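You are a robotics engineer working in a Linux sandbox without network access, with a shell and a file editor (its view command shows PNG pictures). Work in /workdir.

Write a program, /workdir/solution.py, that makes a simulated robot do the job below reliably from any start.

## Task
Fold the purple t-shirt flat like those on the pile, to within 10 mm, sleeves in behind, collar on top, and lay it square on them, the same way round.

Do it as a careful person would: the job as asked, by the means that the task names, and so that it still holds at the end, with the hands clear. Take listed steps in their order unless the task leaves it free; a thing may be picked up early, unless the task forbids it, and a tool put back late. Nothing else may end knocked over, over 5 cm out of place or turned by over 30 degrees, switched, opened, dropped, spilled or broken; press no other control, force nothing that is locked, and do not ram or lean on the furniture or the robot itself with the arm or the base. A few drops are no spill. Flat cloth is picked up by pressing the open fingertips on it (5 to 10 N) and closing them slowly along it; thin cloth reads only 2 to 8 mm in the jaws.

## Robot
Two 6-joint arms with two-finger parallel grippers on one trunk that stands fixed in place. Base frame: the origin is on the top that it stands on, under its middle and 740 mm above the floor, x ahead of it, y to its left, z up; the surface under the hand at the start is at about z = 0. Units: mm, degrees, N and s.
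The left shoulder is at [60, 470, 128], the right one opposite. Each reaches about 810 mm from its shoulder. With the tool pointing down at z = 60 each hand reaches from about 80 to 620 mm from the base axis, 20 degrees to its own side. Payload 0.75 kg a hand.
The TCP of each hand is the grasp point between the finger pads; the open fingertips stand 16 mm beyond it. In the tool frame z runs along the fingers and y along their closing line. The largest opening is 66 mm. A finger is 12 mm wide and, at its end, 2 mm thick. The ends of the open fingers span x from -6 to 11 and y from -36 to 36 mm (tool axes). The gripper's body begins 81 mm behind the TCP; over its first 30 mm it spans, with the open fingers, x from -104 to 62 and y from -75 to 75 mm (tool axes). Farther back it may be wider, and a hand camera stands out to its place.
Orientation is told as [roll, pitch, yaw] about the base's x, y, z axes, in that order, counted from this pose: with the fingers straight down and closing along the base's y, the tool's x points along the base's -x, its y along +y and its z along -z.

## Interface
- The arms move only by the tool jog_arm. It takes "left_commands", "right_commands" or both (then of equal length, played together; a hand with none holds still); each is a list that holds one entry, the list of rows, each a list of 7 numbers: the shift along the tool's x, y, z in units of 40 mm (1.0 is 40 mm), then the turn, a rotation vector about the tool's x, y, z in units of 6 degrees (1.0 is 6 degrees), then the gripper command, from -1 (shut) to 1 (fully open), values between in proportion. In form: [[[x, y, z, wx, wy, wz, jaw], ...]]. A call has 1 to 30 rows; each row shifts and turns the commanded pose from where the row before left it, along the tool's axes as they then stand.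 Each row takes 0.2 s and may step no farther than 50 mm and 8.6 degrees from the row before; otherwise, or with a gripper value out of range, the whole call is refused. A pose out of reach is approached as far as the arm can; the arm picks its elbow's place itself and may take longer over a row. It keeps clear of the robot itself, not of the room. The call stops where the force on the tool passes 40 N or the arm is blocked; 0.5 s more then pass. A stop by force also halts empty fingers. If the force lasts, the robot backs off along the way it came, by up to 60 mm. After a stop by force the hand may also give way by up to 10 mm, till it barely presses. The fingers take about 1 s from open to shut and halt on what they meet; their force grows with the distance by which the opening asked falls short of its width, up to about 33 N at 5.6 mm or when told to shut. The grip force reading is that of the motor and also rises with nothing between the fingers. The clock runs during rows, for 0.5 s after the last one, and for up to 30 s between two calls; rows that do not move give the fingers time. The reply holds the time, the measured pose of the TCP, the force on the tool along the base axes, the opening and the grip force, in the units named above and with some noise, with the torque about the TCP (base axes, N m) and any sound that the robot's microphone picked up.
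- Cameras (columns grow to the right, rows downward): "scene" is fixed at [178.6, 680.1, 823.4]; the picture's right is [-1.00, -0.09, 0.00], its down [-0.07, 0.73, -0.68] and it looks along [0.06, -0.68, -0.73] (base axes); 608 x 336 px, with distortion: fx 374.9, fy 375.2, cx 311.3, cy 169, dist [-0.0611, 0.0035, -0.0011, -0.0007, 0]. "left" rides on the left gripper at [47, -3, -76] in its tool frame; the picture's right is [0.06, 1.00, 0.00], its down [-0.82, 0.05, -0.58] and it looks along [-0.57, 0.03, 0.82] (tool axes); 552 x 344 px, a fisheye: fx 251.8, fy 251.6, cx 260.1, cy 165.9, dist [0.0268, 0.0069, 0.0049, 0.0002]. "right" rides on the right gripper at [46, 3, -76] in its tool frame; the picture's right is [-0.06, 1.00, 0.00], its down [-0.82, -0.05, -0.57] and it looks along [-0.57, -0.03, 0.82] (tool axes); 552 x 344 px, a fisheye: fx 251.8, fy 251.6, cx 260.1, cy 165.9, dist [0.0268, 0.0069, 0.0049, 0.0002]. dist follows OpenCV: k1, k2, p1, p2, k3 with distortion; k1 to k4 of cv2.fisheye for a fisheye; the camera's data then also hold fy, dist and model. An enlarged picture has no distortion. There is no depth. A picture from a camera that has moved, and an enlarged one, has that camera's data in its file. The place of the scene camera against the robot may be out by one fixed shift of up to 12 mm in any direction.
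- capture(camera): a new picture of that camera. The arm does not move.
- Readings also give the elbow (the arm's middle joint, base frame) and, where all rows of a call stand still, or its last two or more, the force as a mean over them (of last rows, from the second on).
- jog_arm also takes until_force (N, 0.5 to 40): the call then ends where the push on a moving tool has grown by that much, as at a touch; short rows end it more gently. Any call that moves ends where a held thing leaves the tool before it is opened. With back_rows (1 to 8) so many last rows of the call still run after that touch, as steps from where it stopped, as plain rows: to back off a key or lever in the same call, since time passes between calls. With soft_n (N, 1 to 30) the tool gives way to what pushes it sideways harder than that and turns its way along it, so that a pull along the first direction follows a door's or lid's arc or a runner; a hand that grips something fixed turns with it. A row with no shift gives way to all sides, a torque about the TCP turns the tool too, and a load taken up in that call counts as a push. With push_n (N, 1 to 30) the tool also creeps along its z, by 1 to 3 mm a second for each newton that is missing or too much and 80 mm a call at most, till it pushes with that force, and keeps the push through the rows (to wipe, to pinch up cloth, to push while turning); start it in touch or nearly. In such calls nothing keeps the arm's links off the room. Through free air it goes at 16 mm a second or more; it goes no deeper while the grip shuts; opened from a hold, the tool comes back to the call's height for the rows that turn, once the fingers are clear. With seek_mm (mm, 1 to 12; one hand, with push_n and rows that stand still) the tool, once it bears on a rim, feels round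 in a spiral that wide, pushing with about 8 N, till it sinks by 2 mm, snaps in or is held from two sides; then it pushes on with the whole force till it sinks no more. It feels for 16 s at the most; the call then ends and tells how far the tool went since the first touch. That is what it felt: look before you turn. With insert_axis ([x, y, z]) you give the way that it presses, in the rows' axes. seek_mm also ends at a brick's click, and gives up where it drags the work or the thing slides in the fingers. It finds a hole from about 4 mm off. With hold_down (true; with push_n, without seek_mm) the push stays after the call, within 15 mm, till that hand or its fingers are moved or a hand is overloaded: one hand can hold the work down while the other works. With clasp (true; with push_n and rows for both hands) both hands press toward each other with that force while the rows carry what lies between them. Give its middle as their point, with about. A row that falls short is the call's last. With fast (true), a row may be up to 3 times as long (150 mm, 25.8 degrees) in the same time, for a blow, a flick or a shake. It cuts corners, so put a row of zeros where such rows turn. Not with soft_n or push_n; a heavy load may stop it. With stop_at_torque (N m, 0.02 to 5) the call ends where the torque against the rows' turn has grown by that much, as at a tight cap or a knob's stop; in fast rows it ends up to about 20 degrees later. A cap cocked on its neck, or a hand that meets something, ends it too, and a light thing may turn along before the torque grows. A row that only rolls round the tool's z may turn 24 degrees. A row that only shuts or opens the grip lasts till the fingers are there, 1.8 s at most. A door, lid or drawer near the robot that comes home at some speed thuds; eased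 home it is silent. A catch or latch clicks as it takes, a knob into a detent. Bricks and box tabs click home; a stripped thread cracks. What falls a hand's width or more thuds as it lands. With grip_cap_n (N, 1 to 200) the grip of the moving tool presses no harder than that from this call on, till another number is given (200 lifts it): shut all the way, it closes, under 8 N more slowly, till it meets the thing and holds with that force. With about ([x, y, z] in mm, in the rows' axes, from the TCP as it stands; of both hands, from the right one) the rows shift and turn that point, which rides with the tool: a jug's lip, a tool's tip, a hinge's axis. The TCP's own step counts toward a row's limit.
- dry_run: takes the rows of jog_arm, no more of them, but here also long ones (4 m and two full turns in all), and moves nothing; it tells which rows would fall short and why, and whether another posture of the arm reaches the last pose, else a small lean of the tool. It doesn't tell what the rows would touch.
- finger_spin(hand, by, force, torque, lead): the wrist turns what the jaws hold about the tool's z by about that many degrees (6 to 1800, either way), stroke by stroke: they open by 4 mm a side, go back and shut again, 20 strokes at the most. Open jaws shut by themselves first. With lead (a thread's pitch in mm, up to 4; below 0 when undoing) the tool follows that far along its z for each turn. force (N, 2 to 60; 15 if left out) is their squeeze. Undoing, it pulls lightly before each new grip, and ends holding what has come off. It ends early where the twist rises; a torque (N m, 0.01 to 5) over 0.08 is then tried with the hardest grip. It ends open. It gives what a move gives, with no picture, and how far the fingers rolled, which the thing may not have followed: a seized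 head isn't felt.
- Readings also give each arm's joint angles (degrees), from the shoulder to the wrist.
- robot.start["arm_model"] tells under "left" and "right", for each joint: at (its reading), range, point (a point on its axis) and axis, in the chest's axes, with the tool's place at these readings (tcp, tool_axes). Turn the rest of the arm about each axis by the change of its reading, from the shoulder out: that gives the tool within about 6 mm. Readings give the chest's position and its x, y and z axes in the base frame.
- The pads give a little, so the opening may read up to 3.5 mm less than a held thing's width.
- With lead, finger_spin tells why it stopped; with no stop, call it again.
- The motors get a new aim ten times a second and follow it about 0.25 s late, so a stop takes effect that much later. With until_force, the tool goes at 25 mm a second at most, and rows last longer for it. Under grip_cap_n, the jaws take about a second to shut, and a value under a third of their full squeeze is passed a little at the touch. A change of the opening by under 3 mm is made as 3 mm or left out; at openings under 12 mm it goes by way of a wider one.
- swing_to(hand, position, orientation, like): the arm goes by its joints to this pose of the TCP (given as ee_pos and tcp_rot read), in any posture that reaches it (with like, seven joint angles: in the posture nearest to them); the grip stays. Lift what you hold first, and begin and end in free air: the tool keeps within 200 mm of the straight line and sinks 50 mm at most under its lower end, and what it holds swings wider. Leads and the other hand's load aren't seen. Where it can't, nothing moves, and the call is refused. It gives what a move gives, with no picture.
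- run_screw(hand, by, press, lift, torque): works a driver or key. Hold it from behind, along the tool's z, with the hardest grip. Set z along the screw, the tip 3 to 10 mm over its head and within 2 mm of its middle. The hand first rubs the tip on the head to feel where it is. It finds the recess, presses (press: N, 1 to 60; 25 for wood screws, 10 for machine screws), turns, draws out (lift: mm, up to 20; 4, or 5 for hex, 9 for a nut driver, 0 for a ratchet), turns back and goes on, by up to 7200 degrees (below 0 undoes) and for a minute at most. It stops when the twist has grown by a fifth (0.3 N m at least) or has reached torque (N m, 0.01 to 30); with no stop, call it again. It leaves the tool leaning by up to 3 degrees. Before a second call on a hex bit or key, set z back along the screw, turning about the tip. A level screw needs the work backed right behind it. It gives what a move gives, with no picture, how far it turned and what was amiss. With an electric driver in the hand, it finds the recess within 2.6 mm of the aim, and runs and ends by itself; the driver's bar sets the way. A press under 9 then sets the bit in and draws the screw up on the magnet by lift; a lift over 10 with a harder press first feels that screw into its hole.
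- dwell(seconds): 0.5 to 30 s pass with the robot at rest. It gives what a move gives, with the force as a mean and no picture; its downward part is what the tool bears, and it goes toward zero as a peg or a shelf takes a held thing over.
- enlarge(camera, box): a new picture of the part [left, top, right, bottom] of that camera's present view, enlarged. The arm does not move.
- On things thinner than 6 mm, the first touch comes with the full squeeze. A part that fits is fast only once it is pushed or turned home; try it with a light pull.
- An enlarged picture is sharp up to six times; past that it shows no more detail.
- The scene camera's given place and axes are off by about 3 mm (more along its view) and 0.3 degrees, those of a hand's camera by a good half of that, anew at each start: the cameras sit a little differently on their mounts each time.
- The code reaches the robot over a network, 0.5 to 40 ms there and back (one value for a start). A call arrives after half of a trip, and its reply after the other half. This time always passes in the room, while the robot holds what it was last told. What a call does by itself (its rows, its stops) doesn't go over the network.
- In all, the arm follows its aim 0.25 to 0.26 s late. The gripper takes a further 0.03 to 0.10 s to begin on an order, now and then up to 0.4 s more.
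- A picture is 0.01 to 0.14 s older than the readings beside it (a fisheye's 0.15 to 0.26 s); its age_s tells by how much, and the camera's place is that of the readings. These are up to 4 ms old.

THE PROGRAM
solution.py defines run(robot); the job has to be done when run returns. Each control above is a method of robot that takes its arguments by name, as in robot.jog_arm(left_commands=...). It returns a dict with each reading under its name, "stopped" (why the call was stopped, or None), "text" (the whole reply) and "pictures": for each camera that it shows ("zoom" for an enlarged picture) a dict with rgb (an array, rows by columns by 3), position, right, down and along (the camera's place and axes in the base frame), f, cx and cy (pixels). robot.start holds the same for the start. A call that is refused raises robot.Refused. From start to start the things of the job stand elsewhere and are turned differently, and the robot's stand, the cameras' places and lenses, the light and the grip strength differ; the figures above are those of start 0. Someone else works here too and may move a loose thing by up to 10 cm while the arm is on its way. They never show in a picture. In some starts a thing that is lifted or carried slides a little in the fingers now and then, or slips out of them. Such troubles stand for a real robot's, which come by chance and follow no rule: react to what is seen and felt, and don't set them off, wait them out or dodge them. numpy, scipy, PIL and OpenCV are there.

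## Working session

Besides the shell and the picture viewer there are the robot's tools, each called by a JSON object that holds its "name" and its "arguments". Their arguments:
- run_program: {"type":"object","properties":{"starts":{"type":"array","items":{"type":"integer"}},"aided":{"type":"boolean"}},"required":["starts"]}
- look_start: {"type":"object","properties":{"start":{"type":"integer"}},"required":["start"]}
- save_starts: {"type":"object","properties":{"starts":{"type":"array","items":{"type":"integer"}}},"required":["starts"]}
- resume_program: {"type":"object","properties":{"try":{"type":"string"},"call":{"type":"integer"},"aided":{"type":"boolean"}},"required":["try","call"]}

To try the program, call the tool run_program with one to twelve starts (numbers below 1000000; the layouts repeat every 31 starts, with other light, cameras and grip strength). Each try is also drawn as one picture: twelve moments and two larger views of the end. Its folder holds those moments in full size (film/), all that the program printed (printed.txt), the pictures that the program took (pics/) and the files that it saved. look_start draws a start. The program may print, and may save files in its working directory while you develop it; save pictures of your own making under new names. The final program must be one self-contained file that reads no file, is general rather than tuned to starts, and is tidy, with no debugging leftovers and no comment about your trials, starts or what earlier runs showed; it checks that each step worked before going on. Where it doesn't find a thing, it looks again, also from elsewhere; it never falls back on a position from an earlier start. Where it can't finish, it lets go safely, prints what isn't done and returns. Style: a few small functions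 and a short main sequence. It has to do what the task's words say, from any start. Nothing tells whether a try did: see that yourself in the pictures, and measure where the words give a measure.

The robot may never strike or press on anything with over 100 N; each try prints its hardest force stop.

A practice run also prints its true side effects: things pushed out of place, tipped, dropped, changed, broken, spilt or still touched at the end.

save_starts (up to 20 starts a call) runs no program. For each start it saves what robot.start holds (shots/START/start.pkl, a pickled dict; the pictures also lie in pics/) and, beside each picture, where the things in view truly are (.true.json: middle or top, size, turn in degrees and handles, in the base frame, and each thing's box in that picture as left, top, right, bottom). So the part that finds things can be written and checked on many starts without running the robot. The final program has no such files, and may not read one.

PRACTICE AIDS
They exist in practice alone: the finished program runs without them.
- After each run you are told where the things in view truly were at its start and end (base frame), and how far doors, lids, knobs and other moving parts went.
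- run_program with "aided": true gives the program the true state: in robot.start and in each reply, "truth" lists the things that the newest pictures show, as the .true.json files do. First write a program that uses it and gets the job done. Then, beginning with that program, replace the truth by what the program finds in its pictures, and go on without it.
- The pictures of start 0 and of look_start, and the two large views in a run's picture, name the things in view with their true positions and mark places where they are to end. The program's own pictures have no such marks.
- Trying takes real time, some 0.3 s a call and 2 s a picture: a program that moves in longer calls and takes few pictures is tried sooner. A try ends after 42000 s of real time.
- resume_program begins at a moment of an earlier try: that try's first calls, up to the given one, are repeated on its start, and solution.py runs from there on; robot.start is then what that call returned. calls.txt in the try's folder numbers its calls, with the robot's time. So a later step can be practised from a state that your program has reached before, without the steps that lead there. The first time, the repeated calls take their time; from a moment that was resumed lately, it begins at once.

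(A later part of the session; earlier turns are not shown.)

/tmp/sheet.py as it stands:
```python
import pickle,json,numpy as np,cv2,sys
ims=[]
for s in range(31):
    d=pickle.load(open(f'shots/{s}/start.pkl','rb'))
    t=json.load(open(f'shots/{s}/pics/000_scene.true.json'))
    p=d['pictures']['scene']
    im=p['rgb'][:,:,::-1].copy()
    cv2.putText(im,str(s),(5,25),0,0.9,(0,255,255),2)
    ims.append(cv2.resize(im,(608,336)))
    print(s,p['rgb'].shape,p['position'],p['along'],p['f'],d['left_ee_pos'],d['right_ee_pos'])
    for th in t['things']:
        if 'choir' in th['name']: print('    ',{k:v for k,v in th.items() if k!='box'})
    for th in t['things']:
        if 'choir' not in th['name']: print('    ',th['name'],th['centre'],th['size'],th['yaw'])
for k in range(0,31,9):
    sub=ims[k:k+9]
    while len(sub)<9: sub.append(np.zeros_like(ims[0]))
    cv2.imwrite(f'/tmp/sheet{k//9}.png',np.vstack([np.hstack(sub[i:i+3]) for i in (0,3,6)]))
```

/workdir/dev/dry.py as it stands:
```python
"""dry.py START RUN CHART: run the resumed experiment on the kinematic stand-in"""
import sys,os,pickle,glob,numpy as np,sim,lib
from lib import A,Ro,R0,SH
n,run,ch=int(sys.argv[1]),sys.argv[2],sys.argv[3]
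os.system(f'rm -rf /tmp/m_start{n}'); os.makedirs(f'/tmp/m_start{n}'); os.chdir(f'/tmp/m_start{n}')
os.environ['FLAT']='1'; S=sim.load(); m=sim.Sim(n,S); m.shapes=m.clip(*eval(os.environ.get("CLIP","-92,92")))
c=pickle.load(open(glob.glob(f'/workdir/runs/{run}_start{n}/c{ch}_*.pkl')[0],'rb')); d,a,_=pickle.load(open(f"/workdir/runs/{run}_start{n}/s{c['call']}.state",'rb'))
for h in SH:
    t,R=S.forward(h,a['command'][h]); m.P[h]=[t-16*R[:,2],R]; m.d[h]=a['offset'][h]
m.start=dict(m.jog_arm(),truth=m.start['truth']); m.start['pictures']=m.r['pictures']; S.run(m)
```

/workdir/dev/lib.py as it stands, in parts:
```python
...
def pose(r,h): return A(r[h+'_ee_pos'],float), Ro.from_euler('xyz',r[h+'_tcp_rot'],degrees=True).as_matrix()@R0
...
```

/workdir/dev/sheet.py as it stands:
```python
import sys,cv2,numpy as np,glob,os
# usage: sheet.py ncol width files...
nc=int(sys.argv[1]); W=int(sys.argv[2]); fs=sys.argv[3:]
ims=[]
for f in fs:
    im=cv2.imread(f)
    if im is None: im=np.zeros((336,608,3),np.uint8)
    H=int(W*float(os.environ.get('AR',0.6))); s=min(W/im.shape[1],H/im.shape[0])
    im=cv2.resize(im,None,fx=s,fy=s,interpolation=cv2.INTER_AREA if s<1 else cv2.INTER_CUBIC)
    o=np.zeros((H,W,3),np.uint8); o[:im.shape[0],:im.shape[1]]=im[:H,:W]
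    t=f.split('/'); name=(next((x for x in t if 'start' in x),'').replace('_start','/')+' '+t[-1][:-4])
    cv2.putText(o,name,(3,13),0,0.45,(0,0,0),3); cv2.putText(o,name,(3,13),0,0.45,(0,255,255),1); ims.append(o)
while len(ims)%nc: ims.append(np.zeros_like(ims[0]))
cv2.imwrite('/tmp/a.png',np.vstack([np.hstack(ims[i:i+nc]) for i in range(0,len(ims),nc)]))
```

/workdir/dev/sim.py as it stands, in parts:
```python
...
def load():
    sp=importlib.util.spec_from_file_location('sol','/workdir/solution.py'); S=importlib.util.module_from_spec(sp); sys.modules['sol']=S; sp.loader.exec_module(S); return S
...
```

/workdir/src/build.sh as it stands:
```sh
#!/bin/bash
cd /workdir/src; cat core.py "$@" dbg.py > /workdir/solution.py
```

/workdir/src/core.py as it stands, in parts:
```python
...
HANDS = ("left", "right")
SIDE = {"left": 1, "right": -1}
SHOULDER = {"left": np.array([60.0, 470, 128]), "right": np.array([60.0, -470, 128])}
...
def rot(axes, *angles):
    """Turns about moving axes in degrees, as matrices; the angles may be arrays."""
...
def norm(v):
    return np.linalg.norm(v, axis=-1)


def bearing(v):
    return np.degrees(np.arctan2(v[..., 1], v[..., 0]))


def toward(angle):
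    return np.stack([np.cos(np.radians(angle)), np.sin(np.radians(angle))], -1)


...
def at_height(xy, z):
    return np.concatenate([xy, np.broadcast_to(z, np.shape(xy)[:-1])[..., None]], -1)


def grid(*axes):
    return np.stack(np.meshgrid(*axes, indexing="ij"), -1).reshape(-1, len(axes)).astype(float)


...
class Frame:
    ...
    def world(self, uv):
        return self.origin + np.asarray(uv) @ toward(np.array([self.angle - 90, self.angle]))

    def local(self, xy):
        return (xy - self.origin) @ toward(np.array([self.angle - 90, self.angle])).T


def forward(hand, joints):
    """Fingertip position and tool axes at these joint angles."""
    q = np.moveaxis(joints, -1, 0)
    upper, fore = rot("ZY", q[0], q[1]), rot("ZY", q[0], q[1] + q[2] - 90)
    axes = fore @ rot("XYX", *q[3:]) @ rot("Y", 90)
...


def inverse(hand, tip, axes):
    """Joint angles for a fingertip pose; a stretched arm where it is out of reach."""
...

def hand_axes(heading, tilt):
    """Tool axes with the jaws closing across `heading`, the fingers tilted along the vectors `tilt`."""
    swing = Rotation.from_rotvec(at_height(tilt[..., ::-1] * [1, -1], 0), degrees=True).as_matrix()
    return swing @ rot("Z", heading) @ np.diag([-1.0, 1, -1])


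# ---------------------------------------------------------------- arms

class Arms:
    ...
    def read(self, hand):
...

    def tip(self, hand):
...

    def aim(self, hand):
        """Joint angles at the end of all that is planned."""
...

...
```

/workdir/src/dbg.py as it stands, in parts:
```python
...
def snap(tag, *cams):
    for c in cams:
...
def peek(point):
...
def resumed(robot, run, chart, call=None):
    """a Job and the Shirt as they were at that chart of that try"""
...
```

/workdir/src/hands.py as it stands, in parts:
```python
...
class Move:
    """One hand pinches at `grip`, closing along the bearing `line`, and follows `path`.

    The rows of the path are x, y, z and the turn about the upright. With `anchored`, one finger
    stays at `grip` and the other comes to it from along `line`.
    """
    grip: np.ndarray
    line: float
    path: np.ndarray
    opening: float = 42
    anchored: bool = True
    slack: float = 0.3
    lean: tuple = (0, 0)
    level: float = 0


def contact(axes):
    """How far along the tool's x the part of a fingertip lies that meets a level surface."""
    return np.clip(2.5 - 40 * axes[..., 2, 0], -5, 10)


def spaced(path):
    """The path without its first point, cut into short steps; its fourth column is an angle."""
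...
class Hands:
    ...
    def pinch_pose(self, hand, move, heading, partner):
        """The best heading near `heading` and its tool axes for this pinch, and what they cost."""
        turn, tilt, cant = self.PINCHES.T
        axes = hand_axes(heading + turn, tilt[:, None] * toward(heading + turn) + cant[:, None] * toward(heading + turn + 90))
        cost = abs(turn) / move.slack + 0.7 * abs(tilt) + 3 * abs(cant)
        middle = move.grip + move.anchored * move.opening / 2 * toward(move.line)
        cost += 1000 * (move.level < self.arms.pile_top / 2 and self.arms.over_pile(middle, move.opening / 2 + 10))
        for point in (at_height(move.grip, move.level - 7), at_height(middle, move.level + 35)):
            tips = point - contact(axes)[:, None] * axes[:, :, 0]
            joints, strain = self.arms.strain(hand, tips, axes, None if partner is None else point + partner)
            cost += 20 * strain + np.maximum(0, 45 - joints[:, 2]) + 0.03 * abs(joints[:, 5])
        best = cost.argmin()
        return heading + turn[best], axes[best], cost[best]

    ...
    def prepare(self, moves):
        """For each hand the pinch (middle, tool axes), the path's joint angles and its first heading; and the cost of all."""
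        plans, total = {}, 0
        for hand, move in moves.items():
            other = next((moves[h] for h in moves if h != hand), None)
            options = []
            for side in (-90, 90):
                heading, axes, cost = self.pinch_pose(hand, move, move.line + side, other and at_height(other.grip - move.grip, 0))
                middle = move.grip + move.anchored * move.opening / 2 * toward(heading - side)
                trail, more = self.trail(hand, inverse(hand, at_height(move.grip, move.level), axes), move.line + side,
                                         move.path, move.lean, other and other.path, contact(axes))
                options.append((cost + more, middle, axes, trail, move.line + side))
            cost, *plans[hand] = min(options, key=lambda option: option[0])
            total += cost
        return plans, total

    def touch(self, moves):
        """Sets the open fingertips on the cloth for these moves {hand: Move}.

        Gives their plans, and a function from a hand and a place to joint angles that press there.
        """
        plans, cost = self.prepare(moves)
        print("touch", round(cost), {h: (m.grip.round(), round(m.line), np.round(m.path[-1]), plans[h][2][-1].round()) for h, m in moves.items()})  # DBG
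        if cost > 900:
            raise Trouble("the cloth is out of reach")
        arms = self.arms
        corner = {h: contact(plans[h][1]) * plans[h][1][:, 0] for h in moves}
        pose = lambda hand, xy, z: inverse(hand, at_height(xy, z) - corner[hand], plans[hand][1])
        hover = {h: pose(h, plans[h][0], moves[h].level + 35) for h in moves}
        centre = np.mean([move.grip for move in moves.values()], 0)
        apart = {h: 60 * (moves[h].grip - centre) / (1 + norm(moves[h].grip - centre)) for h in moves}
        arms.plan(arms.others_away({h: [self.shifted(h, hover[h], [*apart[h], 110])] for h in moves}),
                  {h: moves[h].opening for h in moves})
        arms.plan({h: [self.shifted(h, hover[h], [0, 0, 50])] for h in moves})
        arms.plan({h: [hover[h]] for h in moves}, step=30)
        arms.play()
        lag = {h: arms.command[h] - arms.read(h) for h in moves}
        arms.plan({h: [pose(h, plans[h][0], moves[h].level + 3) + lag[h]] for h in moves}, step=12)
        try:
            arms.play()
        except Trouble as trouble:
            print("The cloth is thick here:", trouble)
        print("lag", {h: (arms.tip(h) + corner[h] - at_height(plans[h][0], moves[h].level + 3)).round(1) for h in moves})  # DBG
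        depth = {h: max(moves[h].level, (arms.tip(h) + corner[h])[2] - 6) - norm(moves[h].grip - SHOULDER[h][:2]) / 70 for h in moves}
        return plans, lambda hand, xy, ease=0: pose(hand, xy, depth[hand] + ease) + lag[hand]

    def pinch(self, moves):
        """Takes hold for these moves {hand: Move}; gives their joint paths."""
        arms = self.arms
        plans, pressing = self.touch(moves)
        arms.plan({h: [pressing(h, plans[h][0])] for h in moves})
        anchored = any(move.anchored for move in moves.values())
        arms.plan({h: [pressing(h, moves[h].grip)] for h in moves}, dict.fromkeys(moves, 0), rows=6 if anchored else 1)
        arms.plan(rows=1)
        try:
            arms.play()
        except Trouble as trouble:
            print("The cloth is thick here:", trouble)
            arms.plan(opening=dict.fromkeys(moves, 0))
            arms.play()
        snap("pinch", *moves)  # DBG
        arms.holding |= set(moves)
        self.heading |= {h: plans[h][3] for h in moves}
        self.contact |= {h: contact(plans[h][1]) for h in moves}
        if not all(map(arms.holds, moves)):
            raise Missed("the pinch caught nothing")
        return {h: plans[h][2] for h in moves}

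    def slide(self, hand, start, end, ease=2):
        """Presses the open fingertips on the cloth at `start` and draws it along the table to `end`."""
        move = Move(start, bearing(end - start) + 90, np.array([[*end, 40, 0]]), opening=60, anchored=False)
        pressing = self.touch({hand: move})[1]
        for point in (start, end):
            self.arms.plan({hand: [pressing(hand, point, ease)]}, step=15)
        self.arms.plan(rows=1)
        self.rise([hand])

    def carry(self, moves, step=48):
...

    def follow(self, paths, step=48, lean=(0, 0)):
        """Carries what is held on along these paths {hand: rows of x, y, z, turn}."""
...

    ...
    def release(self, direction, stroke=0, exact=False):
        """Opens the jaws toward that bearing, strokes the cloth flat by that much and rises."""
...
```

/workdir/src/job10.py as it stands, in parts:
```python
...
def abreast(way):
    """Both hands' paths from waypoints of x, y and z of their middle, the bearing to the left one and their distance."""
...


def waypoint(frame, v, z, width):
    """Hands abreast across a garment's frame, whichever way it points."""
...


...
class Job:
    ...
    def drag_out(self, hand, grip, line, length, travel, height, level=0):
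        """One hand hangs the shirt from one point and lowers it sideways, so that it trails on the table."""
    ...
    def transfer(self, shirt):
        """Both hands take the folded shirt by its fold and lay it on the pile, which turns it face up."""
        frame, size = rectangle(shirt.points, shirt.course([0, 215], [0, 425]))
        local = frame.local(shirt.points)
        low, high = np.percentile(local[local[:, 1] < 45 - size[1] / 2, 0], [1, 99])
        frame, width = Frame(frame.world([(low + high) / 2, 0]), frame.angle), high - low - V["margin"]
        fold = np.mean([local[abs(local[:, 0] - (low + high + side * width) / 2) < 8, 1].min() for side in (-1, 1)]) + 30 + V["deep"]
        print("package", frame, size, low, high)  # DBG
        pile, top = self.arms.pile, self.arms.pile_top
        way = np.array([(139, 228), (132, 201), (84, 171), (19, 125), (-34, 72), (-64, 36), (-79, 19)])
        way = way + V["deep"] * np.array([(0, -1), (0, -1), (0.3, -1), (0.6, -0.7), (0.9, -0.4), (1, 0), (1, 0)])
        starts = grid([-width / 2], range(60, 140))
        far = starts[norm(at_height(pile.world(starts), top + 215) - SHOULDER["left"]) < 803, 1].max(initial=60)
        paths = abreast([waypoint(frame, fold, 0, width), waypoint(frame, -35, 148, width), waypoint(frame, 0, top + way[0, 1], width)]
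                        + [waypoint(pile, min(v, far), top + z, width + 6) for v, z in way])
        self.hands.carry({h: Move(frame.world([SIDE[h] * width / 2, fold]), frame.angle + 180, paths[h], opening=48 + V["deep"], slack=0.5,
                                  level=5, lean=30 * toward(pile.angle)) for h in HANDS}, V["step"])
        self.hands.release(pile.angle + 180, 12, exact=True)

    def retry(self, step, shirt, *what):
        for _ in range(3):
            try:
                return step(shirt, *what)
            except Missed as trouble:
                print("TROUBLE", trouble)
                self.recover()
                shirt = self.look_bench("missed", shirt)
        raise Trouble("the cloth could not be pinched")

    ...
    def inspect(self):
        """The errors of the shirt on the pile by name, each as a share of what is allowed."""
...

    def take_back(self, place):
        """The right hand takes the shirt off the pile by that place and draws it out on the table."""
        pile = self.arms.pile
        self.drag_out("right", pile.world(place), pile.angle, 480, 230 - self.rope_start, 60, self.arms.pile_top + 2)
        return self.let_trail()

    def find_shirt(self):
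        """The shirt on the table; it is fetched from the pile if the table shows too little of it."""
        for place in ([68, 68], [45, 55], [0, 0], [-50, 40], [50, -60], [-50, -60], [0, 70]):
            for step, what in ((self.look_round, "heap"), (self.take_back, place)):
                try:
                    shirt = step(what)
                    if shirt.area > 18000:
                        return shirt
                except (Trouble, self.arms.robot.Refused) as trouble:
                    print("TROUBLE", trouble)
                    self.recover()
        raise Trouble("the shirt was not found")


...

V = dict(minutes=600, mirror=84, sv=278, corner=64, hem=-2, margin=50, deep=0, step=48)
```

View /tmp/a.png

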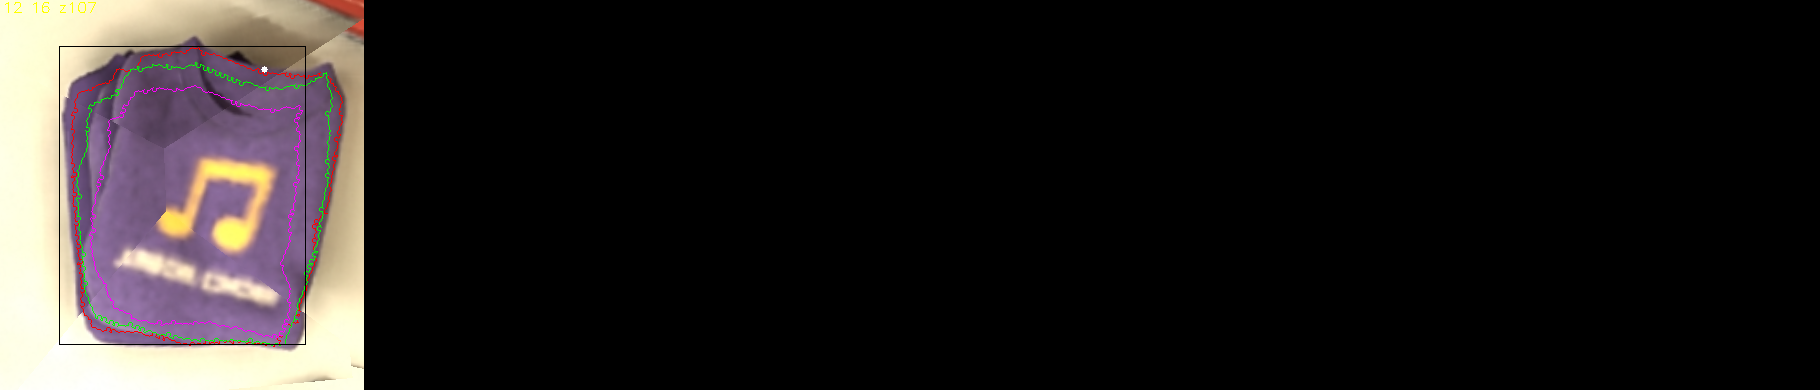

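```bash
cd /workdir/dev; cat > gaps.py <<'E'
import sys,glob,re,numpy as np,os,pickle
for run in sys.argv[1:]:
  for d in sorted(glob.glob(f'/workdir/runs/{run}_start*')):
    L=open(d+'/log.txt').read().split('\n')
    for i,l in enumerate(L):
        if 'pinch<carry<transfer' in l and 'touch<' not in l:
            g=re.findall(r'gap=([\d.]+)',l); F=re.findall(r'F=\[(.*?)\]',l); lag=re.findall(r'array\(\[(.*?)\]',L[i-1])
            nx=next((x for x in L[i:i+60] if x.startswith('== chart')),''); g2=re.findall(r'gap=([\d.]+)',next(x for x in L[i+1:] if x.startswith('#')))
            half=[x for x in L[:i] if 'pinch<carry<flip<fold_half' in x and 'touch<' not in x]
            res=''
            if '_end' in nx:
                c=pickle.load(open(f"{d}/c{nx.split()[2]}.pkl",'rb')); t=c['pile']; A=np.radians(t['yaw']+90); M=np.array([[np.sin(A),-np.cos(A)],[np.cos(A),np.sin(A)]])
                res=f"neck {((np.array(c['truth']['neck'][:2])-t['centre'][:2])@M.T).round()} pile {t['centre'][:2]}"
            print(d[14:].replace('_start','/').ljust(7),nx.split()[2] if nx else '','gap',*g,'->',*g2,'Fz',*[f.split(',')[2] for f in F],'lagz',*[x.split(',')[2].strip() for x in lag],res)
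E
python3 gaps.py 016 017 018 023 025
```

```text
018/0   27_end gap 6.3 2.1 -> 6.3 1.8 Fz  11  8 lagz -0. 0.5 neck [-49. 111.] pile [180.0, -184.0]
018/1   14_heap gap 7.8 7.8 -> 0.0 7.0 Fz  16  8 lagz 3.2 5.4 
018/1   38_end gap 6.0 7.0 -> 4.9 6.5 Fz  13  10 lagz 1.7 1. neck [  6. 108.] pile [259.0, -279.0]
018/11  20_end gap 6.1 6.1 -> 3.6 5.8 Fz  12  11 lagz 0.9 2.6 neck [-16. 102.] pile [12.0, -202.0]
018/12  16_end gap 7.0 7.7 -> 3.8 6.6 Fz  13  11 lagz 1.6 7.4 neck [ 32. 111.] pile [257.0, -259.0]
018/2   23_end gap 6.2 8.1 -> 4.0 7.7 Fz  12  10 lagz 2.1 2.6 neck [ 18. 111.] pile [284.0, -121.0]
018/20  21_end gap 1.5 7.0 -> 1.5 6.8 Fz  11  10 lagz 2.7 6.6 neck [ 65. 117.] pile [186.0, -159.0]
018/20  40_end gap 2.2 7.0 -> 2.0 6.5 Fz  12  12 lagz 2.1 9.4 neck [ 24. 122.] pile [185.0, -160.0]
018/21  17_end gap 3.4 6.1 -> 3.1 5.4 Fz  15  10 lagz 3.7 6.1 neck [  4. 121.] pile [74.0, -206.0]
018/24  21_end gap 4.9 7.5 -> 4.1 6.7 Fz  13  5 lagz 2.5 6.1 neck [ 12. 121.] pile [111.0, -255.0]
018/26  26_end gap 7.2 3.2 -> 6.5 2.9 Fz  10  11 lagz 1.8 6.2 neck [ -3. 117.] pile [225.0, -190.0]
018/27  36_missed gap 0.0 7.6 -> 65.4 Fz  16  11 lagz 4.7 16.7 
018/27   gap 7.8 8.8 -> 0.0 7.1 Fz  13  11 lagz 2.3 16.1 
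018/3   17_end gap 2.1 8.2 -> 1.6 7.2 Fz  12  8 lagz 3.1 4.7 neck [45. 72.] pile [233.0, -241.0]
018/3   32_end gap 3.6 7.3 -> 3.2 6.4 Fz  12  11 lagz 2.6 4.1 neck [ 39. 123.] pile [221.0, -226.0]
023/12  07_end gap 2.8 8.8 -> 2.4 7.0 Fz  11  8 lagz 1.8 5.3 neck [ 44. 112.] pile [257.0, -259.0]
025/12  16_end gap 4.2 8.4 -> 3.1 7.3 Fz  12  11 lagz 2.3 3.5 neck [60. 98.] pile [257.0, -259.0]
```

```bash
cd /workdir/dev; cat snaps.py | head -30; grep -n "snap" ../runs/025_start12/log.txt | tail -8
```

```text
"""snaps.py RUN ncol W start:chartregex[:cam[:tag]] ... : snaps taken after that chart"""
import sys,re,glob,os
run,nc,W=sys.argv[1:4]; out=[]
for a in sys.argv[4:]:
    s,pat,cam,tag=(a.split(':')+['.','.'])[:4]; r=run
    if '/' in s: r,s=s.split('/')
    d=f'/workdir/runs/{r}_start{s}'; files=sorted(f for f in glob.glob(d+'/pics/*.png') if '000_' not in f)
    log=open(d+'/log.txt').read(); jogs={int(x) for x in re.findall(r'^#(\d+) ',log,re.M)}
    caps=[n for n in range(1,2000) if n not in jogs]
    for part in log.split('== chart ')[1:]:
        if re.search(pat,part.split()[0]):
            out+=[files[caps.index(int(n))] for t,c,n in re.findall(r'snap (\w+) (\w+) (\d+)',part) if re.search(cam,c) and re.search(tag,t)]
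os.system(f'python /workdir/dev/sheet.py {nc} {W} '+' '.join(out))
231:   snap pinch left 187
232:   snap pinch right 188
234:   snap held left 190
235:   snap held right 191
252:   snap pinch left 207
253:   snap pinch right 208
255:   snap held left 210
256:   snap held right 211
```

```bash
cd /workdir/src; python3 - <<'E'
c=open('core.py').read()
old=c[c.index('def hand_axes('):c.index('# ---------------------------------------------------------------- arms')]
c=c.replace(old,'''def swing(tilt):
    """Turns that tilt downward fingers along these level vectors, in degrees."""
    return Rotation.from_rotvec(at_height(tilt[..., ::-1] * [1, -1], 0), degrees=True).as_matrix()


def hand_axes(heading, tilt):
    """Tool axes with the jaws closing across `heading`, the fingers tilted along the vectors `tilt`."""
    return swing(tilt) @ rot("Z", heading) @ np.diag([-1.0, 1, -1])


''')
open('core.py','w').write(c)
h=open('hands.py').read()
h=h.replace('''    stays at `grip` and the other comes to it from along `line`.
''','''    stays at `grip` and the other comes to it from along `line`; with a `slant` it comes in under the first.
''').replace('''    level: float = 0

''','''    level: float = 0
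    slant: float = 0

    def middle(self, line):
        """The place between the open fingertips, if they stand along that bearing."""
        half, (out, up) = self.anchored * self.opening / 2, toward(self.slant)
        return at_height(self.grip + half * out * toward(line), half * up)

''',1)
h=h.replace('''        cost = abs(turn) / move.slack''','''        axes = swing(-move.slant * toward(move.line + turn)) @ axes
        cost = abs(turn) / move.slack''')
h=h.replace('''        middle = move.grip + move.anchored * move.opening / 2 * toward(move.line)
''','''        middle = move.middle(move.line)
''').replace("at_height(middle, move.level + 35)):","middle + [0, 0, move.level + 35]):")
h=h.replace('''                middle = move.grip + move.anchored * move.opening / 2 * toward(heading - side)
''','').replace("options.append((cost + more, middle, axes,","options.append((cost + more, move.middle(heading - side), axes,")
h=h.replace("pose = lambda hand, xy, z: inverse(hand, at_height(xy, z) - corner[hand], plans[hand][1])","pose = lambda hand, point, z: inverse(hand, point + [0, 0, z] - corner[hand], plans[hand][1])")
h=h.replace("(arms.tip(h) + corner[h] - at_height(plans[h][0], moves[h].level + 3))","(arms.tip(h) + corner[h] - plans[h][0] - [0, 0, moves[h].level + 3])")
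h=h.replace("(arms.tip(h) + corner[h])[2] - 6)","(arms.tip(h) + corner[h] - plans[h][0])[2] - 6)")
h=h.replace("lambda hand, xy, ease=0: pose(hand, xy, depth[hand] + ease) + lag[hand]","lambda hand, point: pose(hand, point, depth[hand]) + lag[hand]")
h=h.replace("pressing(h, moves[h].grip)","pressing(h, at_height(moves[h].grip, 0))")
h=h.replace("def slide(self, hand, start, end, ease=2):","def slide(self, hand, start, end):").replace("pressing(hand, point, ease)","pressing(hand, at_height(point, 2))")
open('hands.py','w').write(h)
s=open('job10.py').read()
i=s.index('        fold = np.mean([local[abs'); k=s.index('    def retry(')
s=s[:i]+'''        fold = np.mean([local[abs(local[:, 0] - (low + high + side * width) / 2) < 8, 1].min() for side in (-1, 1)]) + V["deep"]
        print("package", frame, size, low, high)  # DBG
        pile, top = self.arms.pile, self.arms.pile_top
        way = np.array([(139, 228), (132, 201), (84, 171), (19, 125), (-34, 72), (-64, 36), (-79, 19)])
        way = way + (V["deep"] - 30) * np.array([(0, -1), (0, -1), (0.3, -1), (0.6, -0.7), (0.9, -0.4), (1, 0), (1, 0)])
        starts = grid([-width / 2], range(60, 140))
        far = starts[norm(at_height(pile.world(starts), top + 215) - SHOULDER["left"]) < 803, 1].max(initial=60)
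        way = [waypoint(pile, min(v, far), top + z, width + 6) for v, z in way]
        paths = abreast([waypoint(frame, fold, 0, width), waypoint(frame, -35, 148, width), waypoint(frame, 0, way[0][2], width), way[0]])
        self.hands.carry({h: Move(frame.world([SIDE[h] * width / 2, fold]), frame.angle + 180, paths[h], opening=V["open"], slack=0.5,
                                  level=V["level"], slant=V["slant"]) for h in HANDS}, V["step"])
        print("above", far, {h: (self.arms.tip(h) - forward(h, self.arms.aim(h))[0]).round() for h in HANDS})  # DBG
        snap("hang", *HANDS); peek([*pile.origin, 160])  # DBG
        self.hands.follow(abreast(way), lean=V["lean"] * toward(pile.angle))
        print("laid", {h: (self.arms.tip(h) - forward(h, self.arms.aim(h))[0]).round() for h in HANDS})  # DBG
        self.hands.release(pile.angle + 180, 12, exact=True)

'''+s[k:]
s=s.replace('60, self.arms.pile_top + 2)','60, self.arms.pile_top + level)').replace('def take_back(self, place):','def take_back(self, place):').replace('''        pile = self.arms.pile
        self.drag_out("right", pile.world(place),''','''        pile, (*place, level) = self.arms.pile, place
        self.drag_out("right", pile.world(place),''')
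s=s.replace('([68, 68], [45, 55], [0, 0], [-50, 40], [50, -60], [-50, -60], [0, 70])','([50, 55, 18], [50, 50, 8], [0, 0, 2], [-50, 40, 2], [50, -60, 2], [-50, -60, 2], [0, 70, 2])')
s=s.replace("deep=0, step=48)","deep=28, step=48, open=56, level=2, slant=35, lean=35)")
open('job10.py','w').write(s)
E
sed -i 's/    snap(.peek., .left., .right.)//' dbg.py
cat > x8.py <<'E'


def job(robot):
    print(V)
    j, shirt = resumed(robot, "025", "15", 203)
    j.retry(j.transfer, shirt)
    print("ERRORS", {k: round(float(v), 2) for k, v in j.inspect().items()})
    j.take_back([50, 55, 18])
E
./build.sh hands.py job10.py x8.py; ls ../runs/025_start12/*.state | tr '\n' ' '; sed -n '1p;265,268p;468,472p' ../runs/025_start12/calls.txt | cut -c1-150; wc -l ../runs/025_start12/calls.txt; sed -i 's/def dry.*//; s/s{c\[.call.\]}.state/s{os.environ.get('"'CALL'"',c['"'call'"'])}.state/' ../dev/dry.py; cd ../dev; CALL=203 python3 dry.py 12 025 15;  grep -v "snap\|take<" /tmp/m_start12/log.txt | cut -c1-330 | head -20
```

```text
../runs/025_start12/s109.state ../runs/025_start12/s12.state ../runs/025_start12/s129.state ../runs/025_start12/s139.state ../runs/025_start12/s150.state ../runs/025_start12/s161.state ../runs/025_start12/s172.state ../runs/025_start12/s183.state ../runs/025_start12/s194.state ../runs/025_start12/s203.state ../runs/025_start12/s228.state ../runs/025_start12/s37.state ../runs/025_start12/s49.state ../runs/025_start12/s82.state 1 5.6 s jog_arm
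265 469.9 s jog_arm
266 469.9 s capture
267 476.9 s jog_arm
268 477.8 s jog_arm
468 877.9 s jog_arm
469 877.9 s capture
470 883.1 s jog_arm
471 884.5 s jog_arm
472 886.6 s jog_arm
494 ../runs/025_start12/calls.txt
Sun Jan  3 00:16:59 2027
{'minutes': 600, 'mirror': 84, 'sv': 278, 'corner': 64, 'hem': -2, 'margin': 50, 'deep': 28, 'step': 48, 'open': 56, 'level': 2, 'slant': 35, 'lean': 35}
package Frame(origin=array([187.1, 212.2]), angle=np.float64(160.4201642299776)) [171.2 206.3] -80.78233197901527 85.08808409364687
touch 121 {'left': (array([273., 243.]), 340, array([ 362., -146.,  292.,   42.]), array([ -57.,   32.,   50.,  -37.,   42., -154.])), 'right': (array([234., 134.]), 340, array([ 409., -258.,  292.,   42.]), array([24.,  6., 68., 15., 99., 95.]))}
#1 touch<pinch<carry<transfer t=7.0 dt=6.5 real=0 | l p=[345, 328, 196] F=[0, 0, 0] gap=58.10526315789474 | r p=[295, 20, 198] F=[0, 0, 1] gap=58.10526315789474 
#2 touch<pinch<carry<transfer t=9.9 dt=2.9 real=0 | l p=[310, 228, 56] F=[0, 0, 0] gap=56.0 | r p=[265, 119, 61] F=[0, 0, 1] gap=56.0 
#3 touch<pinch<carry<transfer t=11.0 dt=1.1 real=0 | l p=[310, 229, 24] F=[0, 0, 0] gap=56.0 | r p=[265, 119, 29] F=[0, 0, 1] gap=56.0 
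lag {'left': array([0., 0., 0.]), 'right': array([-0. ,  0. ,  0.1])}
#4 pinch<carry<transfer<retry t=13.1 dt=2.1 real=0 | l p=[288, 237, 1] F=[0, 0, 0] gap=3 | r p=[243, 127, 1] F=[0, 0, 1] gap=3 
#7 carry<transfer<retry t=18.8 dt=5.7 real=0 | l p=[358, -144, 304] F=[0, 0, 0] gap=3 | r p=[409, -262, 306] F=[0, 0, 1] gap=3 
above 139.0 {'left': array([-0., -0.,  0.]), 'right': array([ 0., -0., -0.])}
#11 follow<transfer<retry t=21.1 dt=2.3 real=0 | l p=[154, -227, 92] F=[0, 0, 0] gap=3 | r p=[200, -347, 95] F=[0, 0, 1] gap=3 
laid {'left': array([0., 0., 0.]), 'right': array([0., 0., 0.])}
#14 rise<release<transfer<retry t=23.4 dt=2.3 real=0 | l p=[132, -236, 214] F=[0, 0, 0] gap=30.0 | r p=[179, -359, 221] F=[0, 0, 1] gap=30.0 
== chart 01_end after call 31 {'centre': [107.0, 166.0, 30.0], 'top_z': 78.0, 'own_corners': [[80.0, 190.0, 2.0], [111.0, 240.0, 2.0], [79.0, 213.0, 23.0], [139.0, 153.0, 1.0]], 'lies_open': 0.21, 'neck': [163.0, 211.0, 3.0]}
JUDGE no print 8219
ERRORS {'front': inf}
touch 52 {'right': (array([ 327., -280.]), 23, array([345., 230.,  60.,   0.]), array([ 66.,  56.,  47.,  21.,  20., -62.]))}
#32 touch<pinch<carry<drag_out t=53.2 dt=3.5 real=0 | r p=[328, -282, 130] F=[0, 0, 1] gap=44.0 
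#33 touch<pinch<carry<drag_out t=54.3 dt=1.1 real=0 | r p=[328, -282, 98] F=[0, 0, 1] gap=44.0 
```

```bash
cd /workdir; ls; ls src dev; wc -l src/core.py src/hands.py src/job10.py src/x8.py src/dbg.py solution.py; cat src/x8.py; cat src/dbg.py
```

```text
dev
pics
runs
shots
solution.py
src
start0
dev:
__pycache__
cal2.py
cal3.py
calib0.py
calib1.py
charts.py
dry.py
e1.py
e2.py
folds.py
gaps.py
hull.py
lib.py
m1.py
maps.py
mock.py
offl.py
pm.py
pm2.py
pr.py
pr2.py
ropes.py
sheet.py
shl.py
sim.py
sites.py
sl.py
snaps.py
st1.py
steps.py
t1.py
t2.py
t3.py
t4.py
t5.py
t6.py
tri.py
truth.pkl

src:
b1.py
build.sh
core.py
core7.py
core9.py
core_009.py
core_010.py
core_011.py
core_016.py
dbg.py
hands.py
hands7.py
hands9.py
hands_009.py
hands_010.py
hands_011.py
hands_016.py
hands_old.py
job1.py
job10.py
job2.py
job3.py
job4.py
job5.py
job6.py
job7.py
job8.py
job9.py
probe.py
x1.py
x2.py
x3.py
x4.py
x5.py
x6.py
x7.py
x8.py
   525 src/core.py
   200 src/hands.py
   454 src/job10.py
     8 src/x8.py
    91 src/dbg.py
  1278 solution.py
  2556 total


def job(robot):
    print(V)
    j, shirt = resumed(robot, "025", "15", 203)
    j.retry(j.transfer, shirt)
    print("ERRORS", {k: round(float(v), 2) for k, v in j.inspect().items()})
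    j.take_back([50, 55, 18])

# ================================================================ development only
import sys as _sys, os as _os, time as _time, pickle as _pickle, traceback as _tb
np.set_printoptions(precision=1, suppress=True, linewidth=200)
class Spy:
    def __init__(s, robot):
        s.robot, s.start, s.Refused = robot, robot.start, robot.Refused
        s.n, s.t, s.truth, s.charts, s.arms = 0, robot.start['time'], robot.start.get('truth'), 0, None
    def thing(s, name):
        c = [t for t in s.truth or [] if name in t['name']]
        return max(c, key=lambda t: t['centre'][2]) if c else None
    def __getattr__(s, name):
        def call(**k):
            t = _time.time(); r = getattr(s.robot, name)(**k); s.n += 1
            if r.get('truth'):
                new = {x['name'] for x in r['truth']}
                s.truth = r['truth'] + [x for x in s.truth or [] if x['name'] not in new]
            if name == 'jog_arm':
                who = '<'.join(f.name for f in _tb.extract_stack()[-3:-7:-1] if f.name not in ('run', 'job'))
                msg = f"#{s.n} {who} t={r['time']:.1f} dt={r['time']-s.t:.1f} real={_time.time()-t:.0f}"
                for h in HANDS:
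                    if h + '_commands' in k:
                        msg += f" | {h[0]} p={np.round(r[h+'_ee_pos']).astype(int).tolist()} F={np.round(r[h+'_wrist_force']).astype(int).tolist()} gap={r[h+'_finger_gap']}"
                extra = [l for l in r['text'].split('\n') if not l.startswith(('left_', 'right_', 'time', 'chest', 'stops so far', 'left joints', 'right joints'))]
                print(msg, *extra, flush=True); s.t = r['time']
            return r
        return call
SPY = None
def show(chart, name, marks=(), lines=()):
    SPY.charts += 1
    name = f'{SPY.charts:02d}_{name}'
    sh = SPY.thing('choir')
    _pickle.dump(dict(corner=chart.corner, rgb=chart.rgb, seen=chart.seen, truth=sh, pile=SPY.thing('folded'), call=SPY.n,
                      marks=[np.array(m) for m in marks], lines=[np.array(l) for l in lines]), open(f'c{name}.pkl', 'wb'))
    print(f'== chart {name} after call {SPY.n}', {k: np.round(v, 2).tolist() for k, v in (sh or {}).items() if k in ('own_corners', 'neck', 'lies_open', 'top_z', 'centre')}, flush=True)
def start_no(): return int(_os.getcwd().split('start')[-1].split('_')[0])
def run(robot):
    global SPY
    out = _sys.stdout; _sys.stdout = open('log.txt', 'w', buffering=1); SPY = Spy(robot); print(_time.ctime())
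    try: job(SPY)
    except Exception: _tb.print_exc(file=_sys.stdout)
    print('END', _time.ctime()); _sys.stdout = out
def save(j):
    d = {k: v for k, v in j.__dict__.items() if k not in ('arms', 'eyes', 'hands')}
    a = {k: v for k, v in j.arms.__dict__.items() if k not in ('robot', 'reply')}
    conv = lambda x: {k: (('F', v.origin, v.angle) if isinstance(v, Frame) else v) for k, v in x.items()}
    _pickle.dump((conv(d), conv(a), j.eyes.mount), open(f's{SPY.n}.state', 'wb'))
def restore(j, path):
    d, a, j.eyes.mount = _pickle.load(open(path, 'rb'))
    conv = lambda x: {k: (Frame(*v[1:]) if isinstance(v, tuple) and v[0] == 'F' else v) for k, v in x.items()}
    j.__dict__.update(conv(d)); j.arms.__dict__.update(conv(a))
def snap(tag, *cams):
    for c in cams:
        SPY.capture(camera=c); print(f'   snap {tag} {c} {SPY.n}')
def side_views(j, middle, level, tag):
    hand = 'right' if middle[1] < 0 else 'left'; rng = np.random.default_rng(1); place, turn = j.eyes.mount[hand]; n = 6000
    target = np.append(middle, level); az = rng.uniform(0, 360, n)
    cam = target + at_height(toward(az) * rng.uniform(230, 300, n)[:, None], rng.uniform(60, 130, n)); sight = target - cam
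    axes = rot("ZYZ", bearing(sight), np.degrees(np.arccos(sight[:, 2] / norm(sight))), rng.uniform(-180, 180, n)) @ rot("X", np.full(n, -24.0)) @ turn.T
    tips = cam - axes @ place; q, cost = j.arms.strain(hand, tips, axes, room=30)
    ok = (cost == 0) & (tips[:, 2] > level + 45) & (q[:, 2] > 38) & (q[:, 2] < 150) & ((axes @ turn)[:, 2, 1] < -0.7)
    if not ok.any(): return
    q, az = q[ok], az[ok]; first = np.argmin(abs(q[:, 3]) + abs(q[:, 5])); second = np.argmax(np.minimum(abs(wrap(az - az[first])), 80) - 0.1 * abs(q[:, 3]))
    for k in (first, second):
        up = j.hands.shifted(hand, q[k], [0, 0, 130])
        try:
            j.arms.plan(j.arms.others_away({hand: [up]}), {hand: OPEN}); j.arms.plan({hand: [q[k]]}); j.arms.plan(rows=2); j.arms.play()
            snap(tag, hand); j.arms.plan({hand: [up]})
        except Exception as e: print('side view', e)
    j.arms.play()
T0 = _time.time()
def clock(minutes):
    if _time.time() - T0 > 60 * minutes: raise TimeoutError('time cap')
def peek(point):
    c = SPY.start['pictures']['scene']; d = np.asarray(point) - c['position']; z = d @ c['along']
    u, v = c['cx'] + c['f'] * (d @ c['right']) / z, c['cy'] + c['f'] * (d @ c['down']) / z
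    box = [int(np.clip(x, 0, m)) for x, m in zip((u - 85, v - 60, u + 85, v + 60), (607, 335, 607, 335))]
    try: SPY.enlarge(camera='scene', box=box); print(f'   snap peek zoom {SPY.n}')
    except Exception as e: print('peek', e)

def resumed(robot, run, chart, call=None):
    """a Job and the Shirt as they were at that chart of that try"""
    import glob
    n = start_no(); c = _pickle.load(open(glob.glob(f'/workdir/runs/{run}_start{n}/c{chart}_*.pkl')[0], 'rb'))
    now = robot.start; robot.start = robot.robot.start if False else dict(now, pictures=_pickle.load(open(f"/workdir/shots/{n}/start.pkl", "rb"))["pictures"])
    j = Job(robot); restore(j, f"/workdir/runs/{run}_start{n}/s{call or c['call']}.state")
    line = c['lines'][0]; k = np.linalg.lstsq(np.c_[np.ones(len(line)), OUTLINE], line, rcond=None)[0]
    class B: frame = Frame(k[0], float(bearing(k[2])))
    B.warp = np.linalg.lstsq(shape_terms(OUTLINE), line - B.frame.world(OUTLINE), rcond=None)[0]
    shirt = Shirt(Chart(c['corner'], c['rgb'], c['seen']), B); shirt.frame, shirt.warp = B.frame, B.warp
    return j, shirt
```

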